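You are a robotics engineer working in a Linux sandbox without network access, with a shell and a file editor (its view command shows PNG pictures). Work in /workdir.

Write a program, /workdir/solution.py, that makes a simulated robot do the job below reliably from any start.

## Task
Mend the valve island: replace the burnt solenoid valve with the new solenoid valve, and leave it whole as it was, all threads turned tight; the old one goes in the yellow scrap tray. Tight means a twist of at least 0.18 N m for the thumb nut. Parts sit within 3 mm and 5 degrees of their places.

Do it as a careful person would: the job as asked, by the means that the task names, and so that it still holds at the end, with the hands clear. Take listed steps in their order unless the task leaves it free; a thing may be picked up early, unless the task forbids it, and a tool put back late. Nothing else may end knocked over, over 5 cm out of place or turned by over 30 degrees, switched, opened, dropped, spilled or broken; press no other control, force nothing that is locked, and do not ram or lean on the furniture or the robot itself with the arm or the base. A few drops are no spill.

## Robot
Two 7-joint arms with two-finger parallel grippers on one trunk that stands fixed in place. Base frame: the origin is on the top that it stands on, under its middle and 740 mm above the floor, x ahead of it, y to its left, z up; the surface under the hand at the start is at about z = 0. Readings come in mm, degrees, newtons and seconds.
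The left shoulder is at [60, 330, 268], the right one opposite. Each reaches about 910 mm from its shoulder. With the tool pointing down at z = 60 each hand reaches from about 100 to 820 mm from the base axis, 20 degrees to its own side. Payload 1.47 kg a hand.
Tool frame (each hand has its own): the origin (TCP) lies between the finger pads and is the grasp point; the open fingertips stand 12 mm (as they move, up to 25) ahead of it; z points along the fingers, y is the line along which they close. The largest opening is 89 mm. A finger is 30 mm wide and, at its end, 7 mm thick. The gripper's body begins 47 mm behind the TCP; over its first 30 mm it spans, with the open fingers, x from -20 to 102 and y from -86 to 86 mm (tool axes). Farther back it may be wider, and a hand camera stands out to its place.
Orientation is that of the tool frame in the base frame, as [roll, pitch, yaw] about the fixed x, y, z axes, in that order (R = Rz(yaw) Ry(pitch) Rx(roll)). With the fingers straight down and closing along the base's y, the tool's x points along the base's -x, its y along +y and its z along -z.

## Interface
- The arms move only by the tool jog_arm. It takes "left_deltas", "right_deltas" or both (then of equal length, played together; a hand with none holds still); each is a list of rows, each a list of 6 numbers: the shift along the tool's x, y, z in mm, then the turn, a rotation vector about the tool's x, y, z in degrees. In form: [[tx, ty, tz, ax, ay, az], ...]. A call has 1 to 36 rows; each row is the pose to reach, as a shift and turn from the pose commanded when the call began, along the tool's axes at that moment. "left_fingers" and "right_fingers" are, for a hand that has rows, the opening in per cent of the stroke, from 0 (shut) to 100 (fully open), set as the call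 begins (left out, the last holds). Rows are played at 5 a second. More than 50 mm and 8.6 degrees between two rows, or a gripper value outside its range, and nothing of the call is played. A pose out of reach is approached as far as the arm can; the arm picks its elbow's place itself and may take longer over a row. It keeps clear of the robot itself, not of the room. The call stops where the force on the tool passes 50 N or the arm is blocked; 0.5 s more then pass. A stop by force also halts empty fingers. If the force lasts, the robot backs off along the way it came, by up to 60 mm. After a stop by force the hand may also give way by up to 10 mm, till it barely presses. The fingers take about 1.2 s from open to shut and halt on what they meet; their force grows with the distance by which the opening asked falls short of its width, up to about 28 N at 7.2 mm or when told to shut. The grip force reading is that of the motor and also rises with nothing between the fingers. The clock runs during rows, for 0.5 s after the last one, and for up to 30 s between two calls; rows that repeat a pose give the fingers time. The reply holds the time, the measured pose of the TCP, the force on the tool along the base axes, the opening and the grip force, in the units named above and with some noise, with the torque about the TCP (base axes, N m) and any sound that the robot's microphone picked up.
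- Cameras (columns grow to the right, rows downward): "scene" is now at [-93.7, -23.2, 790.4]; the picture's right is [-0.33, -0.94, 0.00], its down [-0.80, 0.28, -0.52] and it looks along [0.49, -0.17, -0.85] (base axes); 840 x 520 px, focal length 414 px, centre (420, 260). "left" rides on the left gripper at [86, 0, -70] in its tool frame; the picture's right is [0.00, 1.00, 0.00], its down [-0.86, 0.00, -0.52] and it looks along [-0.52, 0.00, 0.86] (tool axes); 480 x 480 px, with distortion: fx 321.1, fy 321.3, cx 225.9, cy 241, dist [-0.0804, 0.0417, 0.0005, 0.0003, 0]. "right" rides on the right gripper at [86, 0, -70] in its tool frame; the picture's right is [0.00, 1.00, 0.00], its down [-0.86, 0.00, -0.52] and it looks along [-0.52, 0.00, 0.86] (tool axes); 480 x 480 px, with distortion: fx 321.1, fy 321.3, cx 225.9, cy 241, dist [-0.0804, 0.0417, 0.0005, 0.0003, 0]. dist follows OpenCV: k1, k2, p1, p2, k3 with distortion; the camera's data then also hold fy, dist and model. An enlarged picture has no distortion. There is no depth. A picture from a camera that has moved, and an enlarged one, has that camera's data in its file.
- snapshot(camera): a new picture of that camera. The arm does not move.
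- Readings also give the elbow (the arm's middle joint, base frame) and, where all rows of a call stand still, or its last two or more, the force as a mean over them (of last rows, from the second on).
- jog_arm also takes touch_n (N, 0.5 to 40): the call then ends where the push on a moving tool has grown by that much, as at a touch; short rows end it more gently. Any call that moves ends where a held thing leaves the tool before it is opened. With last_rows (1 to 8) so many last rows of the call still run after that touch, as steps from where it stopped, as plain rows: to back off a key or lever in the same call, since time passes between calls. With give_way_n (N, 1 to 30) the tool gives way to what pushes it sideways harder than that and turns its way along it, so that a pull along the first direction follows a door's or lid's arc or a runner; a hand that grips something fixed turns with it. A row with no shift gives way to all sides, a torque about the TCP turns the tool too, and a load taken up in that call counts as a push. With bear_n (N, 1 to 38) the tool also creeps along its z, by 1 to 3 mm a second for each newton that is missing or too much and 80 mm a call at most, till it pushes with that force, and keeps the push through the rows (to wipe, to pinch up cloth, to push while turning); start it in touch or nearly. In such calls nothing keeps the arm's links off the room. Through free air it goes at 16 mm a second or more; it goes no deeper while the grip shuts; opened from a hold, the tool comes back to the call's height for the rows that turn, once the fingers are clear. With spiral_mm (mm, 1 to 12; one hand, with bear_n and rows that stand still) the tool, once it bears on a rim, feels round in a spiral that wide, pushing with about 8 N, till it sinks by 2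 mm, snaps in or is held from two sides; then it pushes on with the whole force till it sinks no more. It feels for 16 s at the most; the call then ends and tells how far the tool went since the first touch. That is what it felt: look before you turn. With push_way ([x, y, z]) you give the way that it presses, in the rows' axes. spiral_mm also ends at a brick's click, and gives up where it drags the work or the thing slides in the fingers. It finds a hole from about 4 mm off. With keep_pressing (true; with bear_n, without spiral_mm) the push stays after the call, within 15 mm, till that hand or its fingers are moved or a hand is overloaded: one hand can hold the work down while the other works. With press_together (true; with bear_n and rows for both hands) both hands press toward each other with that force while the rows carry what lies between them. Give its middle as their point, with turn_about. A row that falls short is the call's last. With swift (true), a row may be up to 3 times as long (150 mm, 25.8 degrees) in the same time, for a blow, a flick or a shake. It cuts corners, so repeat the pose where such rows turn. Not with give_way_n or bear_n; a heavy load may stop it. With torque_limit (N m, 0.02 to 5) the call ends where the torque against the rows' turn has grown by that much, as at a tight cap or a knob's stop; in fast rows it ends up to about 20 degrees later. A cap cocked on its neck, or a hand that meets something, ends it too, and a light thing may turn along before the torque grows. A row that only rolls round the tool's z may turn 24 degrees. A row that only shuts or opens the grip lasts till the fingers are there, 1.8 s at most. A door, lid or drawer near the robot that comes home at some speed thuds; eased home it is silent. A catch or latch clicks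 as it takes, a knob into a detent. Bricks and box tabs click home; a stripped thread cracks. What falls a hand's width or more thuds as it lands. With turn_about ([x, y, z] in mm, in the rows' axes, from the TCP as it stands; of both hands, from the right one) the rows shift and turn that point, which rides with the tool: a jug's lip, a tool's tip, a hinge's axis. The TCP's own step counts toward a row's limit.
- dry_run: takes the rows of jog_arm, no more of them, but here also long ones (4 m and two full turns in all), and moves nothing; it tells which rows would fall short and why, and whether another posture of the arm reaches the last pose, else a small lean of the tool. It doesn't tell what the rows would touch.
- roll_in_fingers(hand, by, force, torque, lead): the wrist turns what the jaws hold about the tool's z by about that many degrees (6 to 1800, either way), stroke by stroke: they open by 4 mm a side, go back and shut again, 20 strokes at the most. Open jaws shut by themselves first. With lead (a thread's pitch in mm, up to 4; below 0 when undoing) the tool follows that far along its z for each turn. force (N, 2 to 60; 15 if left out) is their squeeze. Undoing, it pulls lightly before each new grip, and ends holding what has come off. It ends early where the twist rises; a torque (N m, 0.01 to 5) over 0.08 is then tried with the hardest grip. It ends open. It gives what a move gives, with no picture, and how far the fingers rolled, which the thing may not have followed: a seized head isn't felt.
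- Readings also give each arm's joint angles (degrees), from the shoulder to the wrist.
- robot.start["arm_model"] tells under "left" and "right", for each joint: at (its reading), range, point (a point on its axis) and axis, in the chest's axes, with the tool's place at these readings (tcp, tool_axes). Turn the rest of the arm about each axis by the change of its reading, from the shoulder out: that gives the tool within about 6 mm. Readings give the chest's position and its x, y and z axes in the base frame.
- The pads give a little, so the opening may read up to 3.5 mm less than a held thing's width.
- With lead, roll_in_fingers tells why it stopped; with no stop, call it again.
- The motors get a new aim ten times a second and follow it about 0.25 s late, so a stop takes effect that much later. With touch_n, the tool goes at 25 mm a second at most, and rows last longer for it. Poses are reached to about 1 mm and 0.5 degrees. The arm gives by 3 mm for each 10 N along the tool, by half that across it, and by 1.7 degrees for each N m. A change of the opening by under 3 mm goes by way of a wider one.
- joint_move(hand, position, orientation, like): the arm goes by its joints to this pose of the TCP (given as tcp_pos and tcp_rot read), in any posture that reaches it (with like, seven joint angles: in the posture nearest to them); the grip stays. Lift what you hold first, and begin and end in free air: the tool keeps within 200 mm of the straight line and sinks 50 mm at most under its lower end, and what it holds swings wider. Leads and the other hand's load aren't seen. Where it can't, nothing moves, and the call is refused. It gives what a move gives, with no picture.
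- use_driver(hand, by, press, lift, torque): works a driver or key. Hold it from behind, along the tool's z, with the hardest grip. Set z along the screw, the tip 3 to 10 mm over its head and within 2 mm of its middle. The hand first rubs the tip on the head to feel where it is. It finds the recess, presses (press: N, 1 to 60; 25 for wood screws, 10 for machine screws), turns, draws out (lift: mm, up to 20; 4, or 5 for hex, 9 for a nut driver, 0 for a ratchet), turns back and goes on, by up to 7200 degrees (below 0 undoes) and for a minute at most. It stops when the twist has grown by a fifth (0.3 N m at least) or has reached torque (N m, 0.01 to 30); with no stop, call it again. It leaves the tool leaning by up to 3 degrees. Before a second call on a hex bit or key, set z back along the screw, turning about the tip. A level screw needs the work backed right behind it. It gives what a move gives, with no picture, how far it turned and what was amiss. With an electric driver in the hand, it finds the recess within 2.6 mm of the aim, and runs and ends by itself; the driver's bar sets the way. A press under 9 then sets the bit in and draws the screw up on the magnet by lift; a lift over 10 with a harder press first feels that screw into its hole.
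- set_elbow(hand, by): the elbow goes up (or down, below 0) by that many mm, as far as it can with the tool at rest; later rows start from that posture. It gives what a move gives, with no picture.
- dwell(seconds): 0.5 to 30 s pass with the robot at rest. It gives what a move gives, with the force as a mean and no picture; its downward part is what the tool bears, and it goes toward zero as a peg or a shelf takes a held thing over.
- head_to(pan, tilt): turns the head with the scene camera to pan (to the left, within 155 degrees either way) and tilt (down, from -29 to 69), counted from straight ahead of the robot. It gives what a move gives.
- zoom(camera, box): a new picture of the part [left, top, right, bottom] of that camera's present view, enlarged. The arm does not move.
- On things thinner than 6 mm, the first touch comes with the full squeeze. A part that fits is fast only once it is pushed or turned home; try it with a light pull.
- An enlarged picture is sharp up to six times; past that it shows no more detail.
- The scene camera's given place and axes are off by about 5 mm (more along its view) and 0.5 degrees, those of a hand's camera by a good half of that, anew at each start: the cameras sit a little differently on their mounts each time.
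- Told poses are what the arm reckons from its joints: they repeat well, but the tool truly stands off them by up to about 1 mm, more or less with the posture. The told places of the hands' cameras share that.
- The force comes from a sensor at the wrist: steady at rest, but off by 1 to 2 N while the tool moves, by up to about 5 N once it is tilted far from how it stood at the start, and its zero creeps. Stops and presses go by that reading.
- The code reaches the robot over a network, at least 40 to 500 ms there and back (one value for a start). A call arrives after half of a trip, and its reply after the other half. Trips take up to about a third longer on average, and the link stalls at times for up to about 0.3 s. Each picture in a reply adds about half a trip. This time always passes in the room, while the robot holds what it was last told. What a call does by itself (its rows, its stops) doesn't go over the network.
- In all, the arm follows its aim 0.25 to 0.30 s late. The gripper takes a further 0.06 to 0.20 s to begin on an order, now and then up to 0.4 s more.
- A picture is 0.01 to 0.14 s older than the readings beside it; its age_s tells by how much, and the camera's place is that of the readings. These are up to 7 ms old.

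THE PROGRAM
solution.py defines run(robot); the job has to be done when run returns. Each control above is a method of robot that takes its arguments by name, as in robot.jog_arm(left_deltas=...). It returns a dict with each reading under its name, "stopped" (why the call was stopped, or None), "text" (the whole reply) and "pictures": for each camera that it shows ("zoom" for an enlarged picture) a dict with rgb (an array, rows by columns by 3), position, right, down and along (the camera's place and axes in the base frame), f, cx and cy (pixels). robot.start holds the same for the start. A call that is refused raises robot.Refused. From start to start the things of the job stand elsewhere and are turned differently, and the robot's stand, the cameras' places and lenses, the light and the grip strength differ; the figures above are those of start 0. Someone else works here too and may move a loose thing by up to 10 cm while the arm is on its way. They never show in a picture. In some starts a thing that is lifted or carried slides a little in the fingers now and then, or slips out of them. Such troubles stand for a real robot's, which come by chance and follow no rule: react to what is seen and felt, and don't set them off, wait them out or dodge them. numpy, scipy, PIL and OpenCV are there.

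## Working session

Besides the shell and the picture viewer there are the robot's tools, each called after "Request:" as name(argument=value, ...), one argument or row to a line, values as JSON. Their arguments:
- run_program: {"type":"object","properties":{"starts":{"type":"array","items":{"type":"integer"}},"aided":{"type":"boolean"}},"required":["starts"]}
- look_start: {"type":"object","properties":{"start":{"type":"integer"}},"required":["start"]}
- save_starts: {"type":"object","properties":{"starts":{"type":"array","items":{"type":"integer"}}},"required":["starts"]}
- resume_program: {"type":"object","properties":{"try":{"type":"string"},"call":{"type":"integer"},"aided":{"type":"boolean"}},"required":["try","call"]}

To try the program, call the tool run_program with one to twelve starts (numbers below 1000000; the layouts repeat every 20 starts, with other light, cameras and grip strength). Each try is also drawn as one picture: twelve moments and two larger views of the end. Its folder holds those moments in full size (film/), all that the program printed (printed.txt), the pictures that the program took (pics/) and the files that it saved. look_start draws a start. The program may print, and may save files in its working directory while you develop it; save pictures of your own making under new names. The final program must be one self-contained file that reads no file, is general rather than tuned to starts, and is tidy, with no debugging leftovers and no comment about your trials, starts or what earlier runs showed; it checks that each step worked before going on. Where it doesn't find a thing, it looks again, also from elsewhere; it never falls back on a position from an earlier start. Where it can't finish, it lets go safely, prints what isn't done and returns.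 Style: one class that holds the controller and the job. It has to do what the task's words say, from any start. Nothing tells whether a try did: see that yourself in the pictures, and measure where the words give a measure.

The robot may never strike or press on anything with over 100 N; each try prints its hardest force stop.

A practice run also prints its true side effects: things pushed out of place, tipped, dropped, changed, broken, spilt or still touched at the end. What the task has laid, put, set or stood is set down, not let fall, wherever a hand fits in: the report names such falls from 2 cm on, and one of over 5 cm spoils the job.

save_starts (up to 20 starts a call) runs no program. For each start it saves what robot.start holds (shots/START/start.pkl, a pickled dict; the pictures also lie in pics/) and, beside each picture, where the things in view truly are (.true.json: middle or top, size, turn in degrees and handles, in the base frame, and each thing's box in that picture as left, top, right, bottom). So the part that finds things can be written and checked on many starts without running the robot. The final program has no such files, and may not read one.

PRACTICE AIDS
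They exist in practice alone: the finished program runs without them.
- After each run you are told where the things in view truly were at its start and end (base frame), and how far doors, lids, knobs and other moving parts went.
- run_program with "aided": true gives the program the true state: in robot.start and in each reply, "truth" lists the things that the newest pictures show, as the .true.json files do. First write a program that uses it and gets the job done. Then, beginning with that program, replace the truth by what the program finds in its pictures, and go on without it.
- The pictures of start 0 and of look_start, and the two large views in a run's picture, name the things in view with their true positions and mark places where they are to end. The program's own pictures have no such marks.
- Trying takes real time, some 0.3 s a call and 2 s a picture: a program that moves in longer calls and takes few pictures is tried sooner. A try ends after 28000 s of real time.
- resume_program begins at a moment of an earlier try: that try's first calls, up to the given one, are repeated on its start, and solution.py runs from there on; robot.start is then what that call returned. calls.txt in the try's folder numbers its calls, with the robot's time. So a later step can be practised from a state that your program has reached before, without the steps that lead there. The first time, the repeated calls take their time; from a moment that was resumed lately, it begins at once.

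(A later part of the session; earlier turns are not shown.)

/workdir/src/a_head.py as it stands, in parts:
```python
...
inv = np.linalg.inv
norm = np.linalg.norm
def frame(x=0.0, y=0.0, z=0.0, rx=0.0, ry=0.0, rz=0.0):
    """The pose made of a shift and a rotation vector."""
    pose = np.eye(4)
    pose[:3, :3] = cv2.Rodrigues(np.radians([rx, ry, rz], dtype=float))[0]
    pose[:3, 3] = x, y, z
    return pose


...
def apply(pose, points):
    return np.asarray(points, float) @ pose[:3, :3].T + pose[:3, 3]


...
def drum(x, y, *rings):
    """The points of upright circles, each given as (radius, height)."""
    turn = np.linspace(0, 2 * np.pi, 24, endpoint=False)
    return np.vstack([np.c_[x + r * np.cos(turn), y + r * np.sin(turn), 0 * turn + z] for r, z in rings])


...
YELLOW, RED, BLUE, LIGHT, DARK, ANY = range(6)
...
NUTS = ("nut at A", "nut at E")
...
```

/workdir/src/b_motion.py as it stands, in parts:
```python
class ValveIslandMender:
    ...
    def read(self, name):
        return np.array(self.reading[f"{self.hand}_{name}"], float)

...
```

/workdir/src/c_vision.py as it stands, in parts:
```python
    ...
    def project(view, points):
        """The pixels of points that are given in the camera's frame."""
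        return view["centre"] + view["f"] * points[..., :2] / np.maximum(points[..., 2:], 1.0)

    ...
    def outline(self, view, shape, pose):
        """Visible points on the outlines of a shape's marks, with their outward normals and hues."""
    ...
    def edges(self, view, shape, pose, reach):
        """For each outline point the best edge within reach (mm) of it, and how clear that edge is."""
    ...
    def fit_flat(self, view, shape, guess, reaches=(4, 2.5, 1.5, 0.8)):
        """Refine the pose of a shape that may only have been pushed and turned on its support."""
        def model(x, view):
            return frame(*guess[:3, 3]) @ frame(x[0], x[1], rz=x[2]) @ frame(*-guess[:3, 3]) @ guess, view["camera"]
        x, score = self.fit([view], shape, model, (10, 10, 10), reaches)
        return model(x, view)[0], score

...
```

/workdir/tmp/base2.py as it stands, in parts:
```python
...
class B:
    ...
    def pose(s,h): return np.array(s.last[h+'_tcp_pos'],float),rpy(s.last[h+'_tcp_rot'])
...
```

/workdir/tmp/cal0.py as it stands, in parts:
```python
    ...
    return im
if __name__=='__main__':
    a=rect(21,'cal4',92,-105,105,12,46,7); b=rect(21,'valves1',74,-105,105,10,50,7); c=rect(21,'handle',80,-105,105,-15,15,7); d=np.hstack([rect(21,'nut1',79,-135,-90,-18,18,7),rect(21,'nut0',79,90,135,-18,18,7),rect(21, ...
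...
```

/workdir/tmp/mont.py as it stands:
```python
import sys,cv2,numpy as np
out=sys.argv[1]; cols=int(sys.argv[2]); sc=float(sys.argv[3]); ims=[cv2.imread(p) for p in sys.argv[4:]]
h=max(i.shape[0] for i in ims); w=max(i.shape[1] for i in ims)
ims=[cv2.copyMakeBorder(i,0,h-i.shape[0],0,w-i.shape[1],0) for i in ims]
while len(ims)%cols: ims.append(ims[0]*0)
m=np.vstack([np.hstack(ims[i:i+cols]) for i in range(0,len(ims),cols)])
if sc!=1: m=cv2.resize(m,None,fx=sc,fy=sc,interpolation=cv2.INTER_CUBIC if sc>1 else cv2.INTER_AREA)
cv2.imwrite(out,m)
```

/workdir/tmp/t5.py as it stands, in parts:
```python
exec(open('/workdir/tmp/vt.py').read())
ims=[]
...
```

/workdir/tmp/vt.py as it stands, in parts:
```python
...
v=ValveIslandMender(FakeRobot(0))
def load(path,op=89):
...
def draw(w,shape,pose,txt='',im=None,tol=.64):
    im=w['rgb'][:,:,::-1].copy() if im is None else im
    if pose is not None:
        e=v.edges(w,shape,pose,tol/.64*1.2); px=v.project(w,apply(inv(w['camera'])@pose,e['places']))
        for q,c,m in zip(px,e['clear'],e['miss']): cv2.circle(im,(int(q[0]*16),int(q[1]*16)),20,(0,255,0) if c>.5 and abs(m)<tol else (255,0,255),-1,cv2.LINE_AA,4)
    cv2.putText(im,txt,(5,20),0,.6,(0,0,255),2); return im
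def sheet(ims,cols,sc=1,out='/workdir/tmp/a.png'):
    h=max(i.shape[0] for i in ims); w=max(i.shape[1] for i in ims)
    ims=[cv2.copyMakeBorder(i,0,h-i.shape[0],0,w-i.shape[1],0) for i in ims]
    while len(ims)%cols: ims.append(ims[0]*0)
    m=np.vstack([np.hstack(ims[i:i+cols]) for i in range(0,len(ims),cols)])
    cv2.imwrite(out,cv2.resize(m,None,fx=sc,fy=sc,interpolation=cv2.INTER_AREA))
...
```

```bash
cd /workdir && sed -E 's/stopped in row ([0-9]+) \([a-z]+ hand\): the (force|torque).*/STOP\1 \2/' runs/016_start0/log.txt | awk '/^#147/{p=1} p' | grep -v wind_back | cut -c1-170
```

```text
#147 pick/look right [121, 140, 336, 354]
     flat new valve 0.90 d[-1.6 -2.8  0.   0.   0.   1.8] at [-164.9  109.1    0. ] h35.2 t0.0 err[ 0.2 -0.3 -0.4]
#148 t313 pick/close_on/move r {'fingers': 78.44} [-164.7  109.1   94.7] h-144.8 t0.1 F[ 0.   0.  -0.4] Tz-0.01 op69.9 
#149 t316 pick/close_on/feel r {'touch_n': 6} [-164.4  109.2   39.6] h-144.9 t0.1 F[-0.4  0.3  0. ] Tz-0.02 op69.9 
#150 t319 pick/close_on/fingers r {'fingers': 0} [-164.4  109.3   39.9] h-144.9 t0.1 F[-0.2  0.2  0.4] Tz-0.02 op56.0 
#151 pick/close_on/look right [113, 213, 353, 452]
     flat new valve 0.78 d[-0.  -0.5  0.   0.   0.   0.6] at [-164.6  108.7    0. ] h35.8 t0.0 err[-0.3  0.  -0.4]
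#152 t320 pick/move r  [-164.8  109.5   64.4] h-144.9 t0.1 F[-0.1 -0.5 -1. ] Tz-0.01 op56.0 
#153 t322 plug_in/enter/travel/move r  [-165.1  109.3  115.1] h-144.9 t0.1 F[-0.5 -0.2 -0.9] Tz-0.01 op56.0 
#154 t324 plug_in/enter/travel/swing r  [ 33.   12.2 135.5] h179.2 t0.3 F[ 0.1  0.3 -1.1] Tz-0.01 op56.0 
#155 plug_in/enter/regard/look right [104, 205, 359, 460]
     free new valve 0.83 d[-0.4  1.9  0.1  0.2 -0.9  0. ] at [32.  13.7 95.7] h-0.1 t0.7 err[-0.6  1.   0.3]
#156 t327 plug_in/enter/move r  [ 34.1   9.7 135.1] h179.2 t0.9 F[-0.4 -0.1 -0.8] Tz0.0 op56.0 
#157 t330 plug_in/enter/feel r {'touch_n': 5} [34.1 10.  77. ] h179.3 t0.9 F[-0.1 -0.1 -1.2] Tz-0.01 op56.0 
#158 t331 plug_in/enter/feel r {'touch_n': 4} [34.1 10.2 73.9] h179.3 t0.9 F[-0.1 -0.4  0. ] Tz-0.01 op56.0 STOP4 force
#159 t333 plug_in/enter/travel/move r  [ 34.4   9.7 135.5] h179.3 t1.0 F[-0.1 -0.1 -1.2] Tz0.0 op56.0 
#160 t334 plug_in/enter/travel/swing r  [ 34.3   9.7 135.4] h179.3 t0.9 F[-0.   0.3 -0.8] Tz-0.01 op56.0 
#161 plug_in/enter/regard/look right [109, 203, 366, 459]
     free new valve 0.81 d[ 0.7 -0.4  0.3  0.2 -0.2  0. ] at [33.5 10.8 95.9] h0.0 t0.3 err[-0.3  0.9  0.5]
#162 t336 plug_in/enter/move r  [ 33.7  10.6 135.1] h179.3 t0.9 F[ 0.1 -0.1 -1. ] Tz-0.01 op56.0 
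#163 t339 plug_in/enter/feel r {'touch_n': 5} [33.6 10.2 76.4] h179.3 t0.9 F[-0.1 -0.2 -0.8] Tz-0.01 op56.0 
#164 t340 plug_in/enter/feel r {'touch_n': 4} [33.6 10.7 73.8] h179.3 t0.9 F[-0.6 -0.3 -0.1] Tz0.0 op56.0 STOP3 force
#165 t347 plug_in/enter r {'bear_n': 8, 'spiral_mm': 3} [32.6 11.9 66.1] h-179.9 t1.0 F[-0.   1.1 -2.8] Tz0.08 op56.0 the right tool went since the first touch: [0.2, 0.5
#166 t349 plug_in/feel r {'touch_n': 20} [32.5 12.2 65.2] h-179.9 t1.0 F[-0.6 -0.3  0. ] Tz0.09 op56.0 STOP6 force
#167 t350 plug_in r  [32.5 12.2 65.3] h-179.9 t1.0 F[-0.   1.  -3.2] Tz0.08 op56.0 
#168 t352 plug_in/weigh r  [32.5 12.2 65.3] h-179.9 t1.0 F[-0.   1.4 -6.6] Tz0.07 op56.0 
#169 t354 plug_in/weigh r  [32.5 12.2 65.2] h-179.9 t1.0 F[-1.1 -3.1  4.1] Tz0.1 op56.0 
#170 t355 plug_in/release/fingers r {'fingers': 70.67} [32.5 12.4 65.3] h-179.9 t1.0 F[-0.5  0.2  0. ] Tz0.0 op63.2 
#171 t356 plug_in/release/move r  [ 32.7  11.9 118.3] h-180.0 t1.0 F[-0.6 -0.3 -0.4] Tz-0.01 op63.2 
     grasp bar ('right', 0, 0, 12, True)
#172 t360 pick/travel/swing r  [ 138.2 -131.7   89. ] h0.0 t0.3 F[-0.1  0.1 -0.1] Tz-0.02 op63.2 
#173 pick/look right [0, 0, 465, 465]
     flat bar 0.82 d[-2.2  0.4  0.   0.   0.  -0. ] at [ 136.3 -131.2    0. ] h-0.0 t0.0 err[ 1.4 -0.2  0. ]
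#174 t362 pick/close_on/move r {'fingers': 29.56} [ 135.9 -131.6   88.9] h0.1 t0.3 F[-0.2  0.1 -0.3] Tz-0.01 op26.1 
#175 t365 pick/close_on/feel r {'touch_n': 6} [ 136.5 -131.3   34.3] h0.1 t0.3 F[0.1 0.2 0.3] Tz-0.01 op26.1 
#176 t367 pick/close_on/fingers r {'fingers': 0} [ 136.4 -131.4   34.3] h0.1 t0.3 F[-0.1 -0.1  0.6] Tz-0.01 op11.9 
#177 pick/close_on/look right [0, 0, 480, 480]
     flat bar 0.67 d[ 0.7  0.2  0.   0.   0.  -0.1] at [ 137.1 -131.     0. ] h-0.1 t0.0 err[ 2.2 -0.1  0. ]
#178 t369 pick/move r  [ 136.1 -131.7   58.7] h0.1 t0.1 F[-0.4 -0.  -1.9] Tz-0.01 op11.9 
#179 t370 lay_bar/enter/travel/move r  [ 135.9 -131.4  114.7] h0.1 t0.1 F[-0.2 -0.2 -2.1] Tz-0.01 op11.9 
#180 t372 lay_bar/enter/travel/swing r  [  2.3  -0.5 130.4] h0.2 t0.1 F[-0.3 -0.  -2.2] Tz-0.01 op11.9 
#181 lay_bar/enter/regard/look right [0, 0, 480, 480]
     free bar 0.72 d[ 2.2 -0.1  2.1  0.1 -0.6 -0.1] at [ 5.  -0.3 98.2] h-0.1 t0.5 err[4.4 0.5 2.2]
#182 t373 lay_bar/enter/move r  [  0.5  -0.7 130.2] h0.1 t0.4 F[-0.3  0.1 -1.8] Tz-0.02 op11.9 
#183 t375 lay_bar/enter/feel r {'touch_n': 5} [  0.4  -1.2 112.8] h0.1 t0.6 F[-0.3  0.1 -1.7] Tz-0.01 op11.9 
#184 t379 lay_bar/enter/feel r {'touch_n': 4} [ 0.6 -0.8 93.1] h0.0 t0.1 F[-0.4 -0.3 -0.7] Tz-0.03 op11.9 STOP13 force
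#185 t380 lay_bar/release/fingers r {'fingers': 21.78} [ 0.6 -0.7 93. ] h0.0 t0.5 F[-0.4  0.1 -0.2] Tz-0.01 op19.7 
#186 t381 lay_bar/release/move r  [ -0.1  -0.8 148. ] h0.0 t0.4 F[-0.2  0.1 -0.5] Tz-0.01 op19.7 
     grasp nut at A ('right', 0, 0, 25, True)
#187 t385 pick/travel/swing r  [-200.    12.    87.5] h-179.8 t0.2 F[0.1 0.  0. ] Tz0.0 op19.7 
#188 pick/look right [155, 162, 298, 304]
     flat nut at A 0.89 d[ 1.4 -0.1  0.   0.   0.   1.9] at [-201.3   12.3    0. ] h-178.1 t0.0 err[ 0.5  0.5 -0.5]
#189 t387 pick/close_on/move r {'fingers': 44.0} [-201.5   12.3   87.8] h-178.0 t0.2 F[-0.2  0.2 -0.4] Tz-0.01 op39.7 
#190 t390 pick/close_on/feel r {'touch_n': 6} [-201.4   11.9   33.4] h-178.0 t0.2 F[-0.1 -0.4  0. ] Tz0.0 op39.7 
#191 t392 pick/close_on/fingers r {'fingers': 0} [-201.5   11.9   32.1] h-178.0 t0.2 F[-0.2 -0.1 -0.1] Tz0.01 op26.1 
#192 pick/close_on/look right [163, 240, 292, 370]
     flat nut at A 0.78 d[ 0.6  0.2  0.   0.   0.  -1. ] at [-201.8   12.2    0. ] h-179.1 t0.0 err[-0.1  0.4 -0.5]
#193 t393 pick/move r  [-201.4   12.    57.9] h-178.0 t0.2 F[-0.2 -0.1 -0.6] Tz-0.01 op26.1 
#194 t395 screw_on/enter/travel/move r  [-200.8   11.6  115.3] h-178.0 t0.2 F[-0.   0.1 -0.9] Tz-0.01 op26.1 
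#195 t397 screw_on/enter/travel/swing r  [-111.5   -0.2  127.6] h-121.8 t0.1 F[-0.1 -0.1 -0.8] Tz-0.01 op26.1 
#196 screw_on/enter/regard/look right [155, 231, 300, 376]
     free nut at A 0.84 d[-1.8  0.5 -1.8  0.1  2.5 -0. ] at [-110.6    0.8   93.7] h-121.8 t2.4 err[ 1.2  2.2 -1.8]
#197 t399 screw_on/enter/move r  [-112.4   -0.1  127.5] h-121.8 t2.1 F[-0.3  0.1 -0.9] Tz0.0 op26.1 
#198 t400 screw_on/enter/feel r {'touch_n': 5} [-112.7   -0.1  114.8] h-121.8 t2.2 F[-0.4  0.1 -0.8] Tz-0.01 op26.1 
#199 t402 screw_on/enter/feel r {'touch_n': 4} [-112.3    0.2  111.5] h-121.8 t2.1 F[ 0.5  0.9 -0.2] Tz0.0 op26.1 STOP4 force
#200 t403 screw_on/enter/travel/move r  [-112.    -1.   135.2] h-121.8 t2.3 F[-0.4  0.1 -0.8] Tz0.0 op26.1 
#201 t404 screw_on/enter/travel/swing r  [-112.1   -1.   135. ] h-121.8 t2.3 F[-0.6 -0.1 -0.7] Tz0.0 op26.1 
#202 t405 screw_on/enter/travel/move r  [-112.2   -0.5  129.5] h-121.8 t2.3 F[-0.4  0.1 -0.7] Tz0.0 op26.1 
#203 screw_on/enter/regard/look right [155, 232, 297, 375]
     free nut at A 0.83 d[-0.6  0.5  0.1 -0.   0.3 -0. ] at [-111.4   -0.4   95.7] h-121.8 t0.2 err[ 1.3  1.9 -1.8]
#204 t407 screw_on/enter/move r  [-112.2   -0.4  129.6] h-121.8 t2.3 F[-0.1 -0.1 -0.8] Tz0.0 op26.1 
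#205 t409 screw_on/enter/feel r {'touch_n': 5} [-112.9   -0.4  114.6] h-121.8 t2.3 F[-0.5 -0.1 -0.7] Tz0.0 op26.1 
#206 t410 screw_on/enter/feel r {'touch_n': 4} [-113.1   -0.3  111.5] h-121.8 t2.3 F[-0.4 -0.2  0.4] Tz0.0 op26.1 STOP4 force
#207 t414 screw_on/enter r {'bear_n': 8, 'spiral_mm': 3} [-112.     1.   102.5] h-121.8 t2.1 F[-0.4  0.5  0.3] Tz-0.01 op26.1 the right tool went since the first touch: [
#208 t418 screw_on r {'torque_limit': 0.1, 'fingers': 0} [-113.6    0.2  101.5] h-33.7 t0.3 F[-1.1  0.2  0.3] Tz-0.03 op26.1 STOP14 torque
#210 t430 screw_on r {'torque_limit': 0.28, 'fingers': 0} [-112.4   -0.8  100.6] h138.7 t0.1 F[-3.3 -1.2 -0.1] Tz0.02 op26.1 
#212 t442 screw_on r {'torque_limit': 0.27, 'fingers': 0} [-112.4   -0.7  100.7] h138.4 t0.1 F[-3.3 -1.1  0.2] Tz0.03 op25.2 
#214 t453 screw_on r {'torque_limit': 0.25, 'fingers': 0} [-112.6   -0.6  100.8] h138.6 t0.1 F[-3.1 -1.3 -0.1] Tz0.04 op24.1 
#216 t464 screw_on r {'torque_limit': 0.23, 'fingers': 0} [-112.3   -1.   100.5] h138.5 t0.1 F[-2.  -3.3  1.1] Tz0.01 op25.2 
#218 t475 screw_on r {'torque_limit': 0.22, 'fingers': 0} [-112.9   -0.2  100.6] h138.5 t0.2 F[-3.7 -1.1  0.3] Tz0.01 op26.1 
#220 t486 screw_on r {'torque_limit': 0.22, 'fingers': 0} [-112.2   -0.9  100.7] h138.2 t0.3 F[ 0.4 -2.3  0.8] Tz0.03 op25.5 
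#222 t497 screw_on r {'torque_limit': 0.22, 'fingers': 0} [-112.6   -1.   100.3] h138.5 t0.2 F[-3.7 -1.3 -0.2] Tz0.02 op24.9 
#224 t508 screw_on r {'torque_limit': 0.22, 'fingers': 0} [-112.6   -0.6  100.2] h138.7 t0.3 F[-3.7 -0.8  0.6] Tz0.03 op24.1 
#226 t519 screw_on r {'torque_limit': 0.22, 'fingers': 0} [-112.5   -0.8  100.5] h138.5 t0.1 F[-3.4 -1.4  0. ] Tz0.02 op25.2 
#228 t530 screw_on r {'torque_limit': 0.22, 'fingers': 0} [-112.7   -0.5  100. ] h138.4 t0.2 F[-4.  -0.4 -0.3] Tz0.01 op26.1 
#230 t541 screw_on r {'torque_limit': 0.22, 'fingers': 0} [-112.4   -0.6  100.2] h138.2 t0.1 F[-3.6 -1.3  0.1] Tz0.03 op25.5 
#232 t552 screw_on r {'torque_limit': 0.22, 'fingers': 0} [-112.2   -1.2  100.4] h138.6 t0.3 F[ 0.7 -2.7  0.9] Tz0.02 op24.1 
#234 t564 screw_on r {'torque_limit': 0.22, 'fingers': 0} [-112.3   -0.8  100.3] h138.4 t0.1 F[-3.7 -1.6  0.3] Tz0.03 op24.1 
#236 t575 screw_on r {'torque_limit': 0.22, 'fingers': 0} [-112.3   -0.8  100.2] h138.6 t0.0 F[-3.3 -1.5  0. ] Tz0.01 op25.2 
#238 t586 screw_on r {'torque_limit': 0.22, 'fingers': 0} [-112.3   -1.   100.6] h138.5 t0.1 F[-3.8 -1.3  0.2] Tz0.04 op26.1 
#240 t597 screw_on r {'torque_limit': 0.22, 'fingers': 0} [-112.5   -0.6  100.2] h138.6 t0.1 F[-3.3 -1.3  0.1] Tz0.02 op25.5 
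#242 t608 screw_on r {'torque_limit': 0.22, 'fingers': 0} [-112.3   -1.   100.3] h138.6 t0.2 F[-0.8 -0.1 -0.5] Tz-0.01 op24.1 
#244 t619 screw_on r {'torque_limit': 0.22, 'fingers': 0} [-111.9   -1.3  100.6] h138.5 t0.2 F[ 0.8 -2.8  0.9] Tz0.02 op24.1 
#246 t631 screw_on r {'torque_limit': 0.22, 'fingers': 0} [-111.7   -1.3  100.4] h138.3 t0.2 F[ 0.  -2.4  1. ] Tz-0.04 op24.9 
#248 t640 screw_on r {'torque_limit': 0.22, 'fingers': 0} [-111.9   -0.3  100.5] h-162.1 t0.1 F[-0.8  0.1 -0.3] Tz-0.15 op24.1 STOP17 torque
     grasp nut at E ('right', 0, 0, 25, True)
#250 t646 pick/travel/swing r  [190.5   7.5 114.5] h0.2 t0.3 F[-0.6 -0.1 -0.3] Tz0.0 op32.5 
#251 t647 pick/travel/move r  [189.9   7.3  87.5] h0.3 t0.3 F[-0.7  0.1 -0.4] Tz-0.01 op32.5 
#252 pick/look right [153, 162, 296, 304]
     flat nut at A 0.89 d[2.2 0.7 0.  0.  0.  6.2] at [192.3   8.6   0. ] h6.2 t0.0 err[ 0.2  0.2 -0.5]
#253 t648 pick/close_on/move r {'fingers': 44.0} [192.3   8.7  87.8] h6.1 t0.2 F[-0.5  0.1 -0.3] Tz0.0 op39.1 
#254 t652 pick/close_on/feel r {'touch_n': 6} [192.2   8.7  33. ] h6.1 t0.2 F[-0.5  0.2 -0.9] Tz0.0 op39.1 
#255 t653 pick/close_on/fingers r {'fingers': 0} [192.    8.6  32.9] h6.1 t0.2 F[-0.6  0.2 -0.7] Tz0.01 op24.9 
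#256 pick/close_on/look right [162, 238, 291, 367]
     flat nut at A 0.83 d[  0.2  -0.3   0.    0.    0.  -15.9] at [192.5   8.3   0. ] h-9.6 t0.0 err[ 1.1  0.6 -0.5]
#257 t655 pick/move r  [192.3   8.5  57.9] h6.1 t0.2 F[-0.8 -0.  -0.8] Tz0.0 op24.9 
#258 t656 screw_on/enter/travel/move r  [192.3   8.5 114.8] h6.1 t0.3 F[-0.6  0.1 -0.9] Tz0.0 op24.9 
#259 t660 screw_on/enter/travel/swing r  [112.3  -0.5 128.9] h173.0 t0.2 F[-0.5  0.6 -1. ] Tz0.01 op24.9 
#260 screw_on/enter/regard/look right [155, 230, 299, 374]
     free nut at A 0.64 d[-4.3 -0.3 -1.8  0.   1.7 -0. ] at [116.3  -0.4  94.2] h173.0 t1.7 err[ 2.4  0.5 -2.3]
#261 t662 screw_on/enter/move r  [108.6  -0.6 128.5] h173.0 t1.8 F[-0.5  0.2 -0.9] Tz0.0 op24.9 
#262 t664 screw_on/enter/feel r {'touch_n': 5} [108.7  -0.5 115.8] h173.0 t1.8 F[-0.6  0.3 -0.6] Tz0.0 op24.9 
#263 t665 screw_on/enter/feel r {'touch_n': 4} [109.   -0.1 112.1] h173.0 t1.8 F[-0.8 -0.1  0.2] Tz0.01 op24.9 STOP5 force
#264 t666 screw_on/enter/travel/move r  [109.   -0.1 135.2] h173.0 t1.8 F[-0.6  0.1 -0.8] Tz-0.01 op24.9 
#265 t668 screw_on/enter/travel/swing r  [108.8  -0.4 134.8] h173.0 t1.8 F[-0.5  0.1 -0.7] Tz-0.01 op24.9 
#266 t669 screw_on/enter/travel/move r  [108.9  -0.3 130.5] h173.0 t1.8 F[-0.6 -0.1 -0.8] Tz0.0 op24.9 
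#267 screw_on/enter/regard/look right [158, 237, 298, 377]
     free nut at A 0.76 d[-0.3 -0.2  0.3 -0.   1.  -0. ] at [112.1   0.1  96. ] h173.0 t0.9 err[ 2.6  0.9 -1.5]
#268 t670 screw_on/enter/move r  [109.1  -0.1 130.5] h173.0 t2.5 F[-0.6  0.2 -0.6] Tz0.0 op24.9 
#269 t672 screw_on/enter/feel r {'touch_n': 5} [109.   -0.5 115.4] h173.0 t2.5 F[-0.4  0.1 -0.7] Tz0.0 op24.9 
#270 t673 screw_on/enter/feel r {'touch_n': 4} [109.5  -0.2 112.2] h173.0 t2.5 F[-0.6  0.1  0.1] Tz0.0 op24.9 STOP4 force
#271 t678 screw_on/enter r {'bear_n': 8, 'spiral_mm': 3} [111.2  -0.4 102.8] h173.0 t2.8 F[-0.4  0.9  0.2] Tz0.01 op24.1 the right tool went since the first touch: [0.9, 
#272 t682 screw_on r {'torque_limit': 0.1, 'fingers': 0} [111.4  -0.8 102. ] h-73.3 t0.3 F[-3.3 -3.1  5.4] Tz0.01 op24.1 
#274 t690 screw_on r {'torque_limit': 0.1, 'fingers': 0} [110.7   0.7 100. ] h-72.9 t0.1 F[-3.1  2.1  0.1] Tz0.01 op26.1 
#276 t698 screw_on r {'torque_limit': 0.1, 'fingers': 0} [110.9   0.5  99.5] h-72.9 t0.2 F[-4.5  0.8 -0.2] Tz0.02 op24.1 
#278 t706 screw_on r {'torque_limit': 0.1, 'fingers': 0} [110.9   0.6  99.2] h-72.9 t0.1 F[-4.3  1.1 -0.2] Tz0.02 op26.1 
#280 t714 screw_on r {'torque_limit': 0.1, 'fingers': 0} [111.    0.4  97.8] h-72.9 t0.2 F[-4.1  2.  -0.4] Tz0.02 op24.1 
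#282 t722 screw_on r {'torque_limit': 0.1, 'fingers': 0} [110.7   0.8  97.2] h-73.2 t0.2 F[-3.3  2.5 -0.3] Tz0.0 op26.1 
#284 t730 screw_on r {'torque_limit': 0.1, 'fingers': 0} [111.1   0.4  96.7] h-72.8 t0.1 F[-3.9  2.2 -0.5] Tz0.03 op24.1 
#286 t738 screw_on r {'torque_limit': 0.1, 'fingers': 0} [110.9   0.5  96.2] h-73.0 t0.1 F[-5.   2.  -0.3] Tz0.02 op26.1 
#288 t746 screw_on r {'torque_limit': 0.1, 'fingers': 0} [110.8   0.   96.3] h-15.7 t0.1 F[-1.1  0.3 -0.4] Tz-0.09 op24.1 STOP12 torque
#290 t755 screw_on r {'torque_limit': 0.28, 'fingers': 0} [111.8  -0.4  97. ] h151.0 t0.2 F[-1.3 -0.4  0.8] Tz-0.1 op24.1 STOP11 torque
     grasp bridge ('right', 0, 0, 20, True)
#292 t761 pick/travel/swing r  [  9.1 -80.1  97.1] h0.2 t0.2 F[-0.6  0.4  0. ] Tz0.02 op32.5 
#293 pick/look right [6, 0, 450, 444]
     flat bridge 0.94 d[ 0.2 -0.3  0.   0.   0.  -0.1] at [  9.3 -80.4   0. ] h-0.1 t0.0 err[1.  0.4 0.1]
#294 t763 pick/close_on/move r {'fingers': 38.44} [  9.2 -80.3  96.9] h-0.3 t0.2 F[-0.6  0.2  0. ] Tz0.0 op34.5 
#295 t766 pick/close_on/feel r {'touch_n': 6} [  9.7 -80.8  42.1] h-0.3 t0.3 F[-0.7  0.3 -0.1] Tz0.0 op34.5 
#296 t768 pick/close_on/fingers r {'fingers': 0} [  9.7 -80.8  42.2] h-0.3 t0.2 F[-1.1  0.1  0.6] Tz0.02 op20.0 
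#297 pick/close_on/look right [0, 0, 480, 480]
     flat bridge 0.93 d[-0.3 -0.2  0.   0.   0.  -0.2] at [  9.  -80.6   0. ] h-0.3 t0.0 err[0.7 0.2 0.1]
#298 t769 pick/move r  [  9.4 -81.   67.2] h-0.3 t0.2 F[-0.8  0.2 -0.8] Tz0.0 op20.0 
#299 t771 plug_in/enter/travel/move r  [  9.8 -81.1 134.9] h-0.3 t0.2 F[-0.7 -0.1 -1. ] Tz0.0 op20.0 
#300 t772 plug_in/enter/travel/swing r  [ -0.   29.3 137.8] h0.2 t0.3 F[-0.8  0.1 -0.9] Tz0.0 op20.0 
#301 plug_in/enter/regard/look right [0, 0, 480, 480]
     free bridge 0.93 d[ 0.6 -0.4 -0.5 -0.1 -0.2 -0.1] at [-0.2 29.2 95.1] h0.1 t0.2 err[ 0.8  0.3 -0.8]
#302 t774 plug_in/enter/move r  [  0.2  28.7 137.6] h0.2 t0.3 F[-0.5 -0.2 -0.8] Tz0.0 op20.0 
#303 t776 plug_in/enter/feel r {'touch_n': 5} [ -0.1  28.8 119.6] h0.2 t0.3 F[-0.8 -0.  -0.8] Tz0.02 op20.0 
#304 t778 plug_in/enter/feel r {'touch_n': 4} [  0.2  28.7 113.4] h0.2 t0.3 F[-0.4  0.6 -1.3] Tz0.03 op20.0 STOP6 force
#305 t780 plug_in/feel r {'touch_n': 20} [  0.2  28.8 106.2] h0.2 t0.4 F[-0.9 -1.1  1.5] Tz0.25 op20.0 heard: snap | STOP9 force
#306 t782 plug_in r  [  0.2  28.8 106.2] h0.2 t0.4 F[-0.4  1.  -4. ] Tz-0.24 op20.0 
#307 t783 plug_in/weigh r  [  0.2  28.7 106.7] h0.2 t0.4 F[-0.9  0.6 -4.5] Tz0.17 op20.0 
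#308 t784 plug_in/enter/travel/move r  [  0.1  29.5 135.5] h0.2 t0.4 F[-0.8  0.1 -0.9] Tz-0.01 op20.0 heard: pop
#309 t786 plug_in/enter/travel/swing r  [  0.2  28.5 138.3] h0.2 t0.4 F[-0.6 -0.  -1. ] Tz0.0 op20.0 
#310 plug_in/enter/regard/look right [0, 0, 480, 480]
     free bridge 0.93 d[-0.2  0.6  0.2 -0.1  0.  -0.1] at [-0.1 28.8 95.8] h0.0 t0.4 err[ 0.8  0.1 -0.1]
#311 t787 plug_in/enter/move r  [  0.2  28.7 138.2] h0.2 t0.5 F[-0.6  0.1 -1. ] Tz0.0 op20.0 
#312 t789 plug_in/enter/feel r {'touch_n': 5} [  0.3  28.1 119.4] h0.2 t0.5 F[-0.4  0.3 -1.1] Tz0.0 op20.0 
#313 t791 plug_in/enter/feel r {'touch_n': 4} [  0.5  28.3 113.1] h0.2 t0.6 F[-0.4  0.8 -2. ] Tz0.02 op20.0 STOP5 force
#314 t794 plug_in/feel r {'touch_n': 26} [  0.3  28.9 106.2] h0.2 t0.4 F[ -2.5 -10.6  22.1] Tz0.07 op20.0 heard: snap
#315 t795 plug_in r  [  0.3  28.6 106.2] h0.2 t0.2 F[ 2.   1.3 -3.1] Tz0.07 op20.0 
#316 t796 plug_in/weigh r  [  0.3  28.5 106.4] h0.2 t0.4 F[-0.3  3.3 -7.4] Tz0.1 op20.0 
#317 t798 plug_in/weigh r  [  0.3  28.7 106.3] h0.2 t0.3 F[ 0.2 -0.9  2.1] Tz-0.07 op20.0 
#318 t800 plug_in/release/fingers r {'fingers': 30.67} [  0.3  28.6 106.2] h0.2 t0.4 F[-0.6  0.4 -0.2] Tz0.0 op27.3 
#319 t802 plug_in/release/move r  [ -0.2  27.8 159.9] h0.2 t0.4 F[-0.6 -0.1 -0.5] Tz0.0 op27.3 
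#320 t803 let_go/fingers r {'fingers': 39.89} [ -0.2  28.  159.9] h0.2 t0.4 F[-0.6 -0.1 -0.3] Tz0.0 op35.1 
#321 t804 let_go r  [ -0.   28.1 221.5] h0.2 t0.4 F[-0.8  0.4 -0.4] Tz0.0 op35.1 
```

```bash
cd /workdir && ls runs/016_start0 | grep -v -E '^(f[0-9]|v[0-9])' ; cat runs/016_start0/printed.txt; python3 tmp/mont.py tmp/a.png 3 1 runs/016_start0/f155.jpg runs/016_start0/f181.jpg runs/016_start0/f260.jpg runs/016_start0/f151.jpg runs/016_start0/f177.jpg runs/016_start0/f256.jpg; cat tmp/vt.py
```

```text
calls.txt
film
film.png
log.txt
pics
printed.txt
solution.py
Done: look round
Done: take the contact bridge off
Done: take the nut at A off
Done: take the nut at E off
Done: take the clamp bar off
Done: find the burnt valve
Done: put the burnt valve in the tray
Done: plug the new valve in
Done: lay the clamp bar on
nut at A: twist 0.15 N m
Done: tighten the nut at A
nut at E: twist 0.10 N m
Done: tighten the nut at E
Done: plug the contact bridge on
import sys,pickle,time,glob,json,os
exec(''.join(open('/workdir/src/'+f).read() for f in sorted(os.listdir('/workdir/src')) if f[0] in 'abcde'))
np.set_printoptions(precision=2,suppress=True)
class FakeRobot:
    Refused=KeyError
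    def __init__(s,n): s.start=pickle.load(open(f'/workdir/shots/{n}/start.pkl','rb'))
v=ValveIslandMender(FakeRobot(0))
def load(path,op=89):
    p=pickle.load(open(path,'rb'))
    if p['rgb'].ndim<3: p['rgb']=cv2.imdecode(p['rgb'],1)
    if p.get('tool') is None and 'mount' in p: v.mount['scene']=p['mount']
    if p.get('tool') is None: w=v.make_view(p); w['rgb']=p['rgb']; return w,p
    if isinstance(p['tool'],tuple): T=np.eye(4);T[:3,3],T[:3,:3]=p['tool']
    else: T=p['tool']
    v.tool=lambda h=None:T; v.hand='right'; v.reading['right_opening']=p.get('opening',op)
    if 'mount' in p: v.mount['right']=p['mount']
    w=v.make_view(p,'right'); w['rgb']=p['rgb']; w['tool']=T; return w,p
def draw(w,shape,pose,txt='',im=None,tol=.64):
    im=w['rgb'][:,:,::-1].copy() if im is None else im
    if pose is not None:
        e=v.edges(w,shape,pose,tol/.64*1.2); px=v.project(w,apply(inv(w['camera'])@pose,e['places']))
        for q,c,m in zip(px,e['clear'],e['miss']): cv2.circle(im,(int(q[0]*16),int(q[1]*16)),20,(0,255,0) if c>.5 and abs(m)<tol else (255,0,255),-1,cv2.LINE_AA,4)
    cv2.putText(im,txt,(5,20),0,.6,(0,0,255),2); return im
def sheet(ims,cols,sc=1,out='/workdir/tmp/a.png'):
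    h=max(i.shape[0] for i in ims); w=max(i.shape[1] for i in ims)
    ims=[cv2.copyMakeBorder(i,0,h-i.shape[0],0,w-i.shape[1],0) for i in ims]
    while len(ims)%cols: ims.append(ims[0]*0)
    m=np.vstack([np.hstack(ims[i:i+cols]) for i in range(0,len(ims),cols)])
    cv2.imwrite(out,cv2.resize(m,None,fx=sc,fy=sc,interpolation=cv2.INTER_AREA))
def truth(n):
    th={}
    for c in ('scene','left','right'):
        for t in json.load(open(f'/workdir/shots/{n}/pics/000_{c}.true.json'))['things']: th[t['name']]=t
    return th
```

View /workdir/tmp/a.png

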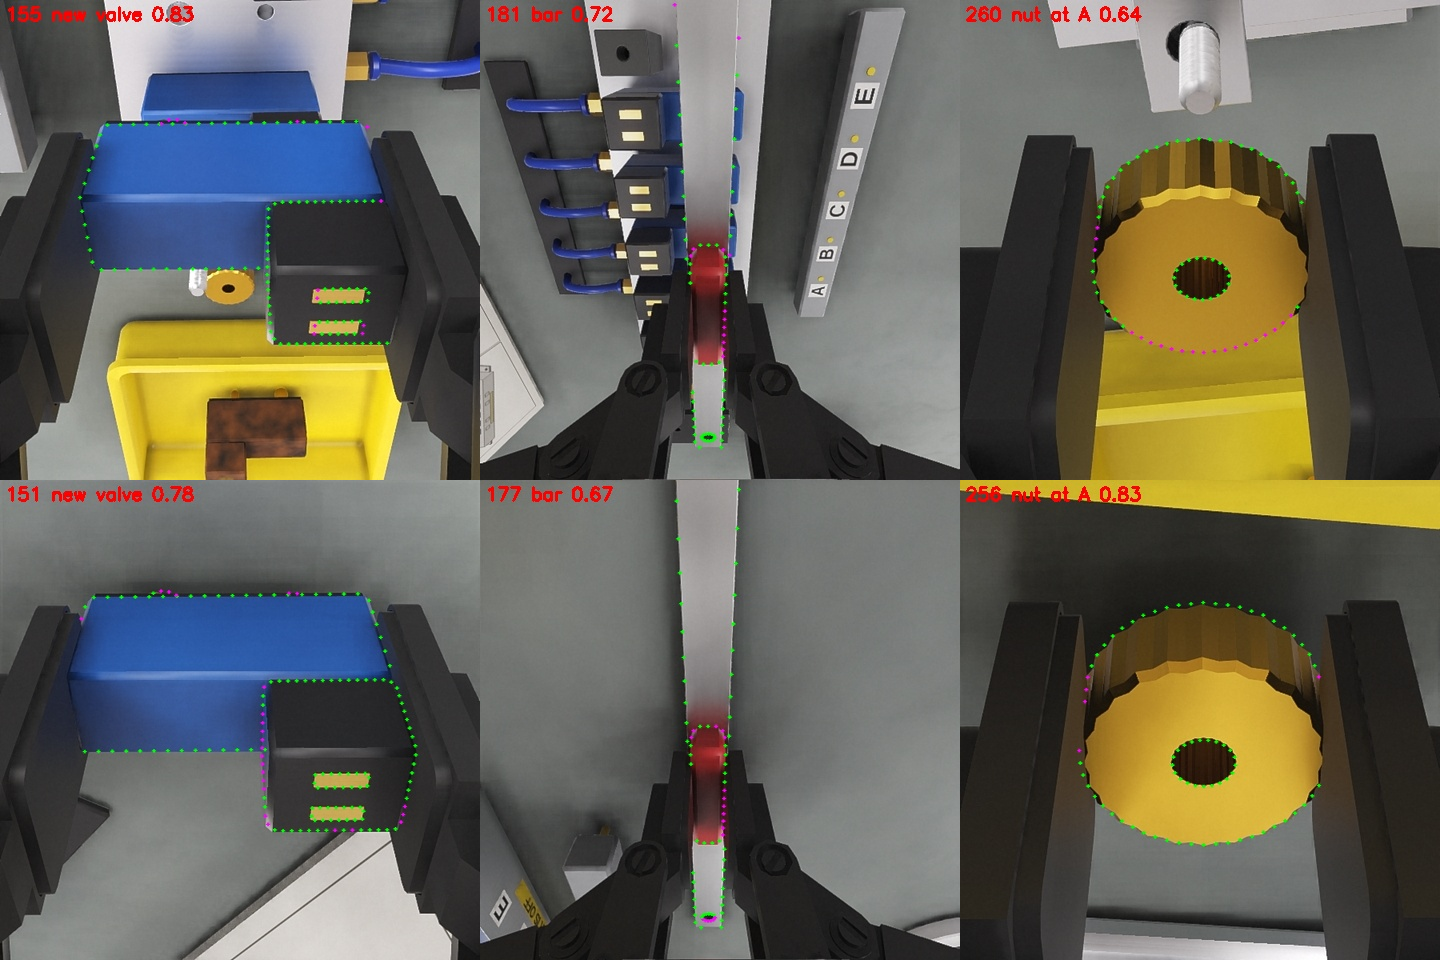

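```bash
cd /workdir
python3 - <<'EOF'
import pickle,glob
for n in (147,151,155,173,177,188,192,196,252,256,260):
    p=pickle.load(open(f'runs/016_start0/v{n}.pkl','rb'))
    for t in p['truth']:
        if t['name'] in ('thumb nut','new solenoid valve','clamp bar') and n in (147,155,173,188,196): print(n,{k:v for k,v in t.items() if k!='box'})
EOF
ls runs/014_start3 | head -40
```

```text
147 {'name': 'clamp bar', 'centre': [313.0, -331.0, 11.0], 'size': [248.0, 16.0, 22.0], 'yaw': -45.0, 'tilt': 0, 'foot_top_z': [0.0, 22.0]}
147 {'name': 'new solenoid valve', 'centre': [271.0, 51.0, 25.0], 'size': [20.0, 56.0, 49.0], 'yaw': -10.0, 'tilt': 0, 'foot_top_z': [0.0, 49.0]}
147 {'name': 'thumb nut', 'centre': [176.0, 8.0, 8.0], 'size': [26.0, 26.0, 15.0], 'yaw': -178.0, 'tilt': 0, 'foot_top_z': [0.0, 15.0]}
147 {'name': 'thumb nut', 'centre': [452.0, -273.0, 8.0], 'size': [26.0, 26.0, 15.0], 'yaw': -159.0, 'tilt': 0, 'foot_top_z': [0.0, 15.0]}
155 {'name': 'clamp bar', 'centre': [313.0, -331.0, 11.0], 'size': [248.0, 16.0, 22.0], 'yaw': -45.0, 'tilt': 0, 'foot_top_z': [0.0, 22.0]}
155 {'name': 'new solenoid valve', 'centre': [342.0, -157.0, 120.0], 'size': [20.0, 56.0, 49.0], 'yaw': -46.0, 'tilt': 0, 'foot_top_z': [95.0, 145.0]}
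155 {'name': 'thumb nut', 'centre': [176.0, 8.0, 8.0], 'size': [26.0, 26.0, 15.0], 'yaw': -178.0, 'tilt': 0, 'foot_top_z': [0.0, 15.0]}
155 {'name': 'thumb nut', 'centre': [452.0, -273.0, 8.0], 'size': [26.0, 26.0, 15.0], 'yaw': -159.0, 'tilt': 0, 'foot_top_z': [0.0, 15.0]}
173 {'name': 'clamp bar', 'centre': [313.0, -331.0, 11.0], 'size': [248.0, 16.0, 22.0], 'yaw': -45.0, 'tilt': 0, 'foot_top_z': [0.0, 22.0]}
173 {'name': 'new solenoid valve', 'centre': [341.0, -157.0, 50.0], 'size': [20.0, 56.0, 49.0], 'yaw': -45.0, 'tilt': 2, 'foot_top_z': [25.0, 75.0]}
173 {'name': 'thumb nut', 'centre': [176.0, 8.0, 8.0], 'size': [26.0, 26.0, 15.0], 'yaw': -178.0, 'tilt': 0, 'foot_top_z': [0.0, 15.0]}
173 {'name': 'thumb nut', 'centre': [452.0, -273.0, 8.0], 'size': [26.0, 26.0, 15.0], 'yaw': -159.0, 'tilt': 0, 'foot_top_z': [0.0, 15.0]}
188 {'name': 'clamp bar', 'centre': [309.0, -143.0, 69.0], 'size': [248.0, 16.0, 22.0], 'yaw': -45.0, 'tilt': 0, 'foot_top_z': [58.0, 81.0]}
188 {'name': 'new solenoid valve', 'centre': [341.0, -157.0, 50.0], 'size': [20.0, 56.0, 49.0], 'yaw': -45.0, 'tilt': 1, 'foot_top_z': [25.0, 74.0]}
188 {'name': 'thumb nut', 'centre': [176.0, 8.0, 8.0], 'size': [26.0, 26.0, 15.0], 'yaw': -178.0, 'tilt': 0, 'foot_top_z': [0.0, 15.0]}
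188 {'name': 'thumb nut', 'centre': [452.0, -273.0, 8.0], 'size': [26.0, 26.0, 15.0], 'yaw': -159.0, 'tilt': 0, 'foot_top_z': [0.0, 15.0]}
196 {'name': 'clamp bar', 'centre': [309.0, -143.0, 69.0], 'size': [248.0, 16.0, 22.0], 'yaw': -45.0, 'tilt': 0, 'foot_top_z': [58.0, 81.0]}
196 {'name': 'new solenoid valve', 'centre': [341.0, -157.0, 50.0], 'size': [20.0, 56.0, 49.0], 'yaw': -45.0, 'tilt': 1, 'foot_top_z': [25.0, 74.0]}
196 {'name': 'thumb nut', 'centre': [230.0, -65.0, 103.0], 'size': [26.0, 26.0, 15.0], 'yaw': -122.0, 'tilt': 0, 'foot_top_z': [95.0, 111.0]}
196 {'name': 'thumb nut', 'centre': [452.0, -273.0, 8.0], 'size': [26.0, 26.0, 15.0], 'yaw': -159.0, 'tilt': 0, 'foot_top_z': [0.0, 15.0]}
brg.pkl
brg.png
brh.pkl
brh.png
brh2.pkl
brh2.png
brt.pkl
brt.png
cal0.pkl
cal0.png
cal1.pkl
cal1.png
cal2.pkl
cal2.png
cal3.pkl
cal3.png
cal4.pkl
cal4.png
calls.txt
film
film.png
handle.pkl
handle.png
log.txt
nut0.pkl
nut0.png
nut1.pkl
nut1.png
pics
printed.txt
scene.pkl
scene.png
solution.py
start.pkl
valves0.pkl
valves0.png
valves1.pkl
valves1.png
```

```bash
cd /workdir && grep -E "look" runs/016_start0/log.txt | cut -c1-70 | awk '{print $1,$2}' | tr '\n' ';'; cat > tmp/t6.py <<'EOF'
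exec(open('/workdir/tmp/vt.py').read())
R='/workdir/runs/016_start0/'
def dims(files,name,make,p0,sp):
    W=[load(R+f'v{n:03d}.pkl') for n in files]
    views=[w for w,p in W]; pose=v.fit_flat(views[0],make(p0),W[0][1]['lies'][name])[0]
    x=np.r_[0,0,0,p0].astype(float)
    for reach in (1.5,1,.8,.6,.6):
        # numeric: re-detect edges per mark, then move via support function
        shape=make(x[3:]); P=pose@frame(x[0],x[1],rz=x[2])
        found=[]
        for w in views:
            for i,m in enumerate(shape):
                pl,no,hu=v.outline(w,shape,P)
            e=v.edges(w,shape,P,reach)
            px=v.project(w,apply(inv(w['camera'])@P,e['places']))
            # which mark
            idx=np.array([[abs((v.project(w,apply(inv(w['camera'])@P,m[1]))@n).max()-q@n)+100*(m[0]!=h)+0.02*norm(v.project(w,apply(inv(w['camera'])@P,m[1]))-q,axis=1).min() for m in shape] for q,n,h in zip(px,e['normals'],e['hues'])]).argmin(1)
            found.append((w,e,idx))
        def res(x):
            shape=make(x[3:]); P=pose@frame(x[0],x[1],rz=x[2]); r=[]
            for w,e,idx in found:
                pp=[v.project(w,apply(inv(w['camera'])@P,m[1])) for m in shape]
                g=np.array([(pp[i]@n).max()-q@n for i,n,q in zip(idx,e['normals'],e['pixels'])])/e['scale']/.25
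                r.append(e['clear']*np.sign(g)*np.sqrt(np.log1p(g**2)))
            return np.concatenate(r+[(x[3:]-p0)/sp])
        x=least_squares(res,x).x
    print(name,files,x)
    return [draw(w,make(x[3:]),pose@frame(x[0],x[1],rz=x[2]),tol=.3) for w in views]
def nut(p): return [(YELLOW, drum(0, 0, (p[0]-p[4], p[1]), (p[0], p[1]+1), (p[0], 14), (p[0]-p[2], 15)), True),(DARK, drum(0, 0, (p[3], p[5])), False)]
if __name__=='__main__':
    p0=np.array([12.7,4,.9,3.2,.9,15])
    ims=dims((188,192),NUTS[0],nut,p0,np.array([1,1,1,1,1,1]))+dims((252,256),NUTS[1],nut,p0,np.array([1,1,1,1,1,1]))
    sheet(ims,2,1.3)
EOF
python3 tmp/t6.py
```

```text
#3 survey/find_island/recognise/look;#4 survey/find_island/recognise/look;#5 survey/look;#6 survey/recognise/look;#7 survey/recognise/look;#8 survey/recognise/look;#9 survey/recognise/look;#11 survey/calibrate/calibrate/look;#13 survey/calibrate/calibrate/look;#15 survey/calibrate/calibrate/look;#17 survey/calibrate/calibrate/look;#19 survey/calibrate/calibrate/look;#21 survey/calibrate/calibrate/look;#23 survey/calibrate/calibrate/look;#24 t33;#25 survey/look;#26 t36;#27 survey/look;#32 pull_out/grip_seated/close_on/look;#35 pull_out/regard/look;#38 put_aside/set_down/regard/look;#47 unscrew/grip_seated/close_on/look;#72 put_aside/set_down/regard/look;#82 unscrew/grip_seated/close_on/look;#106 put_aside/set_down/regard/look;#116 pull_out/grip_seated/close_on/look;#119 pull_out/regard/look;#122 put_aside/set_down/regard/look;#128 find_burnt_valve/look;#134 pull_out/grip_seated/close_on/look;#137 pull_out/regard/look;#139 scrap/look;#141 scrap/set_down/regard/look;#147 pick/look;#151 pick/close_on/look;#155 plug_in/enter/regard/look;#161 plug_in/enter/regard/look;#173 pick/look;#177 pick/close_on/look;#181 lay_bar/enter/regard/look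;#188 pick/look;#192 pick/close_on/look;#196 screw_on/enter/regard/look;#203 screw_on/enter/regard/look;#252 pick/look;#256 pick/close_on/look;#260 screw_on/enter/regard/look;#267 screw_on/enter/regard/look;#293 pick/look;#297 pick/close_on/look;#301 plug_in/enter/regard/look;#310 plug_in/enter/regard/look;nut at A (188, 192) [-0.2   0.09  3.5  12.36  2.92  1.11  3.21  0.9  14.12]
nut at E (252, 256) [ 0.02 -0.08  1.72 12.69  4.21  1.07  3.21  0.9  14.69]
```

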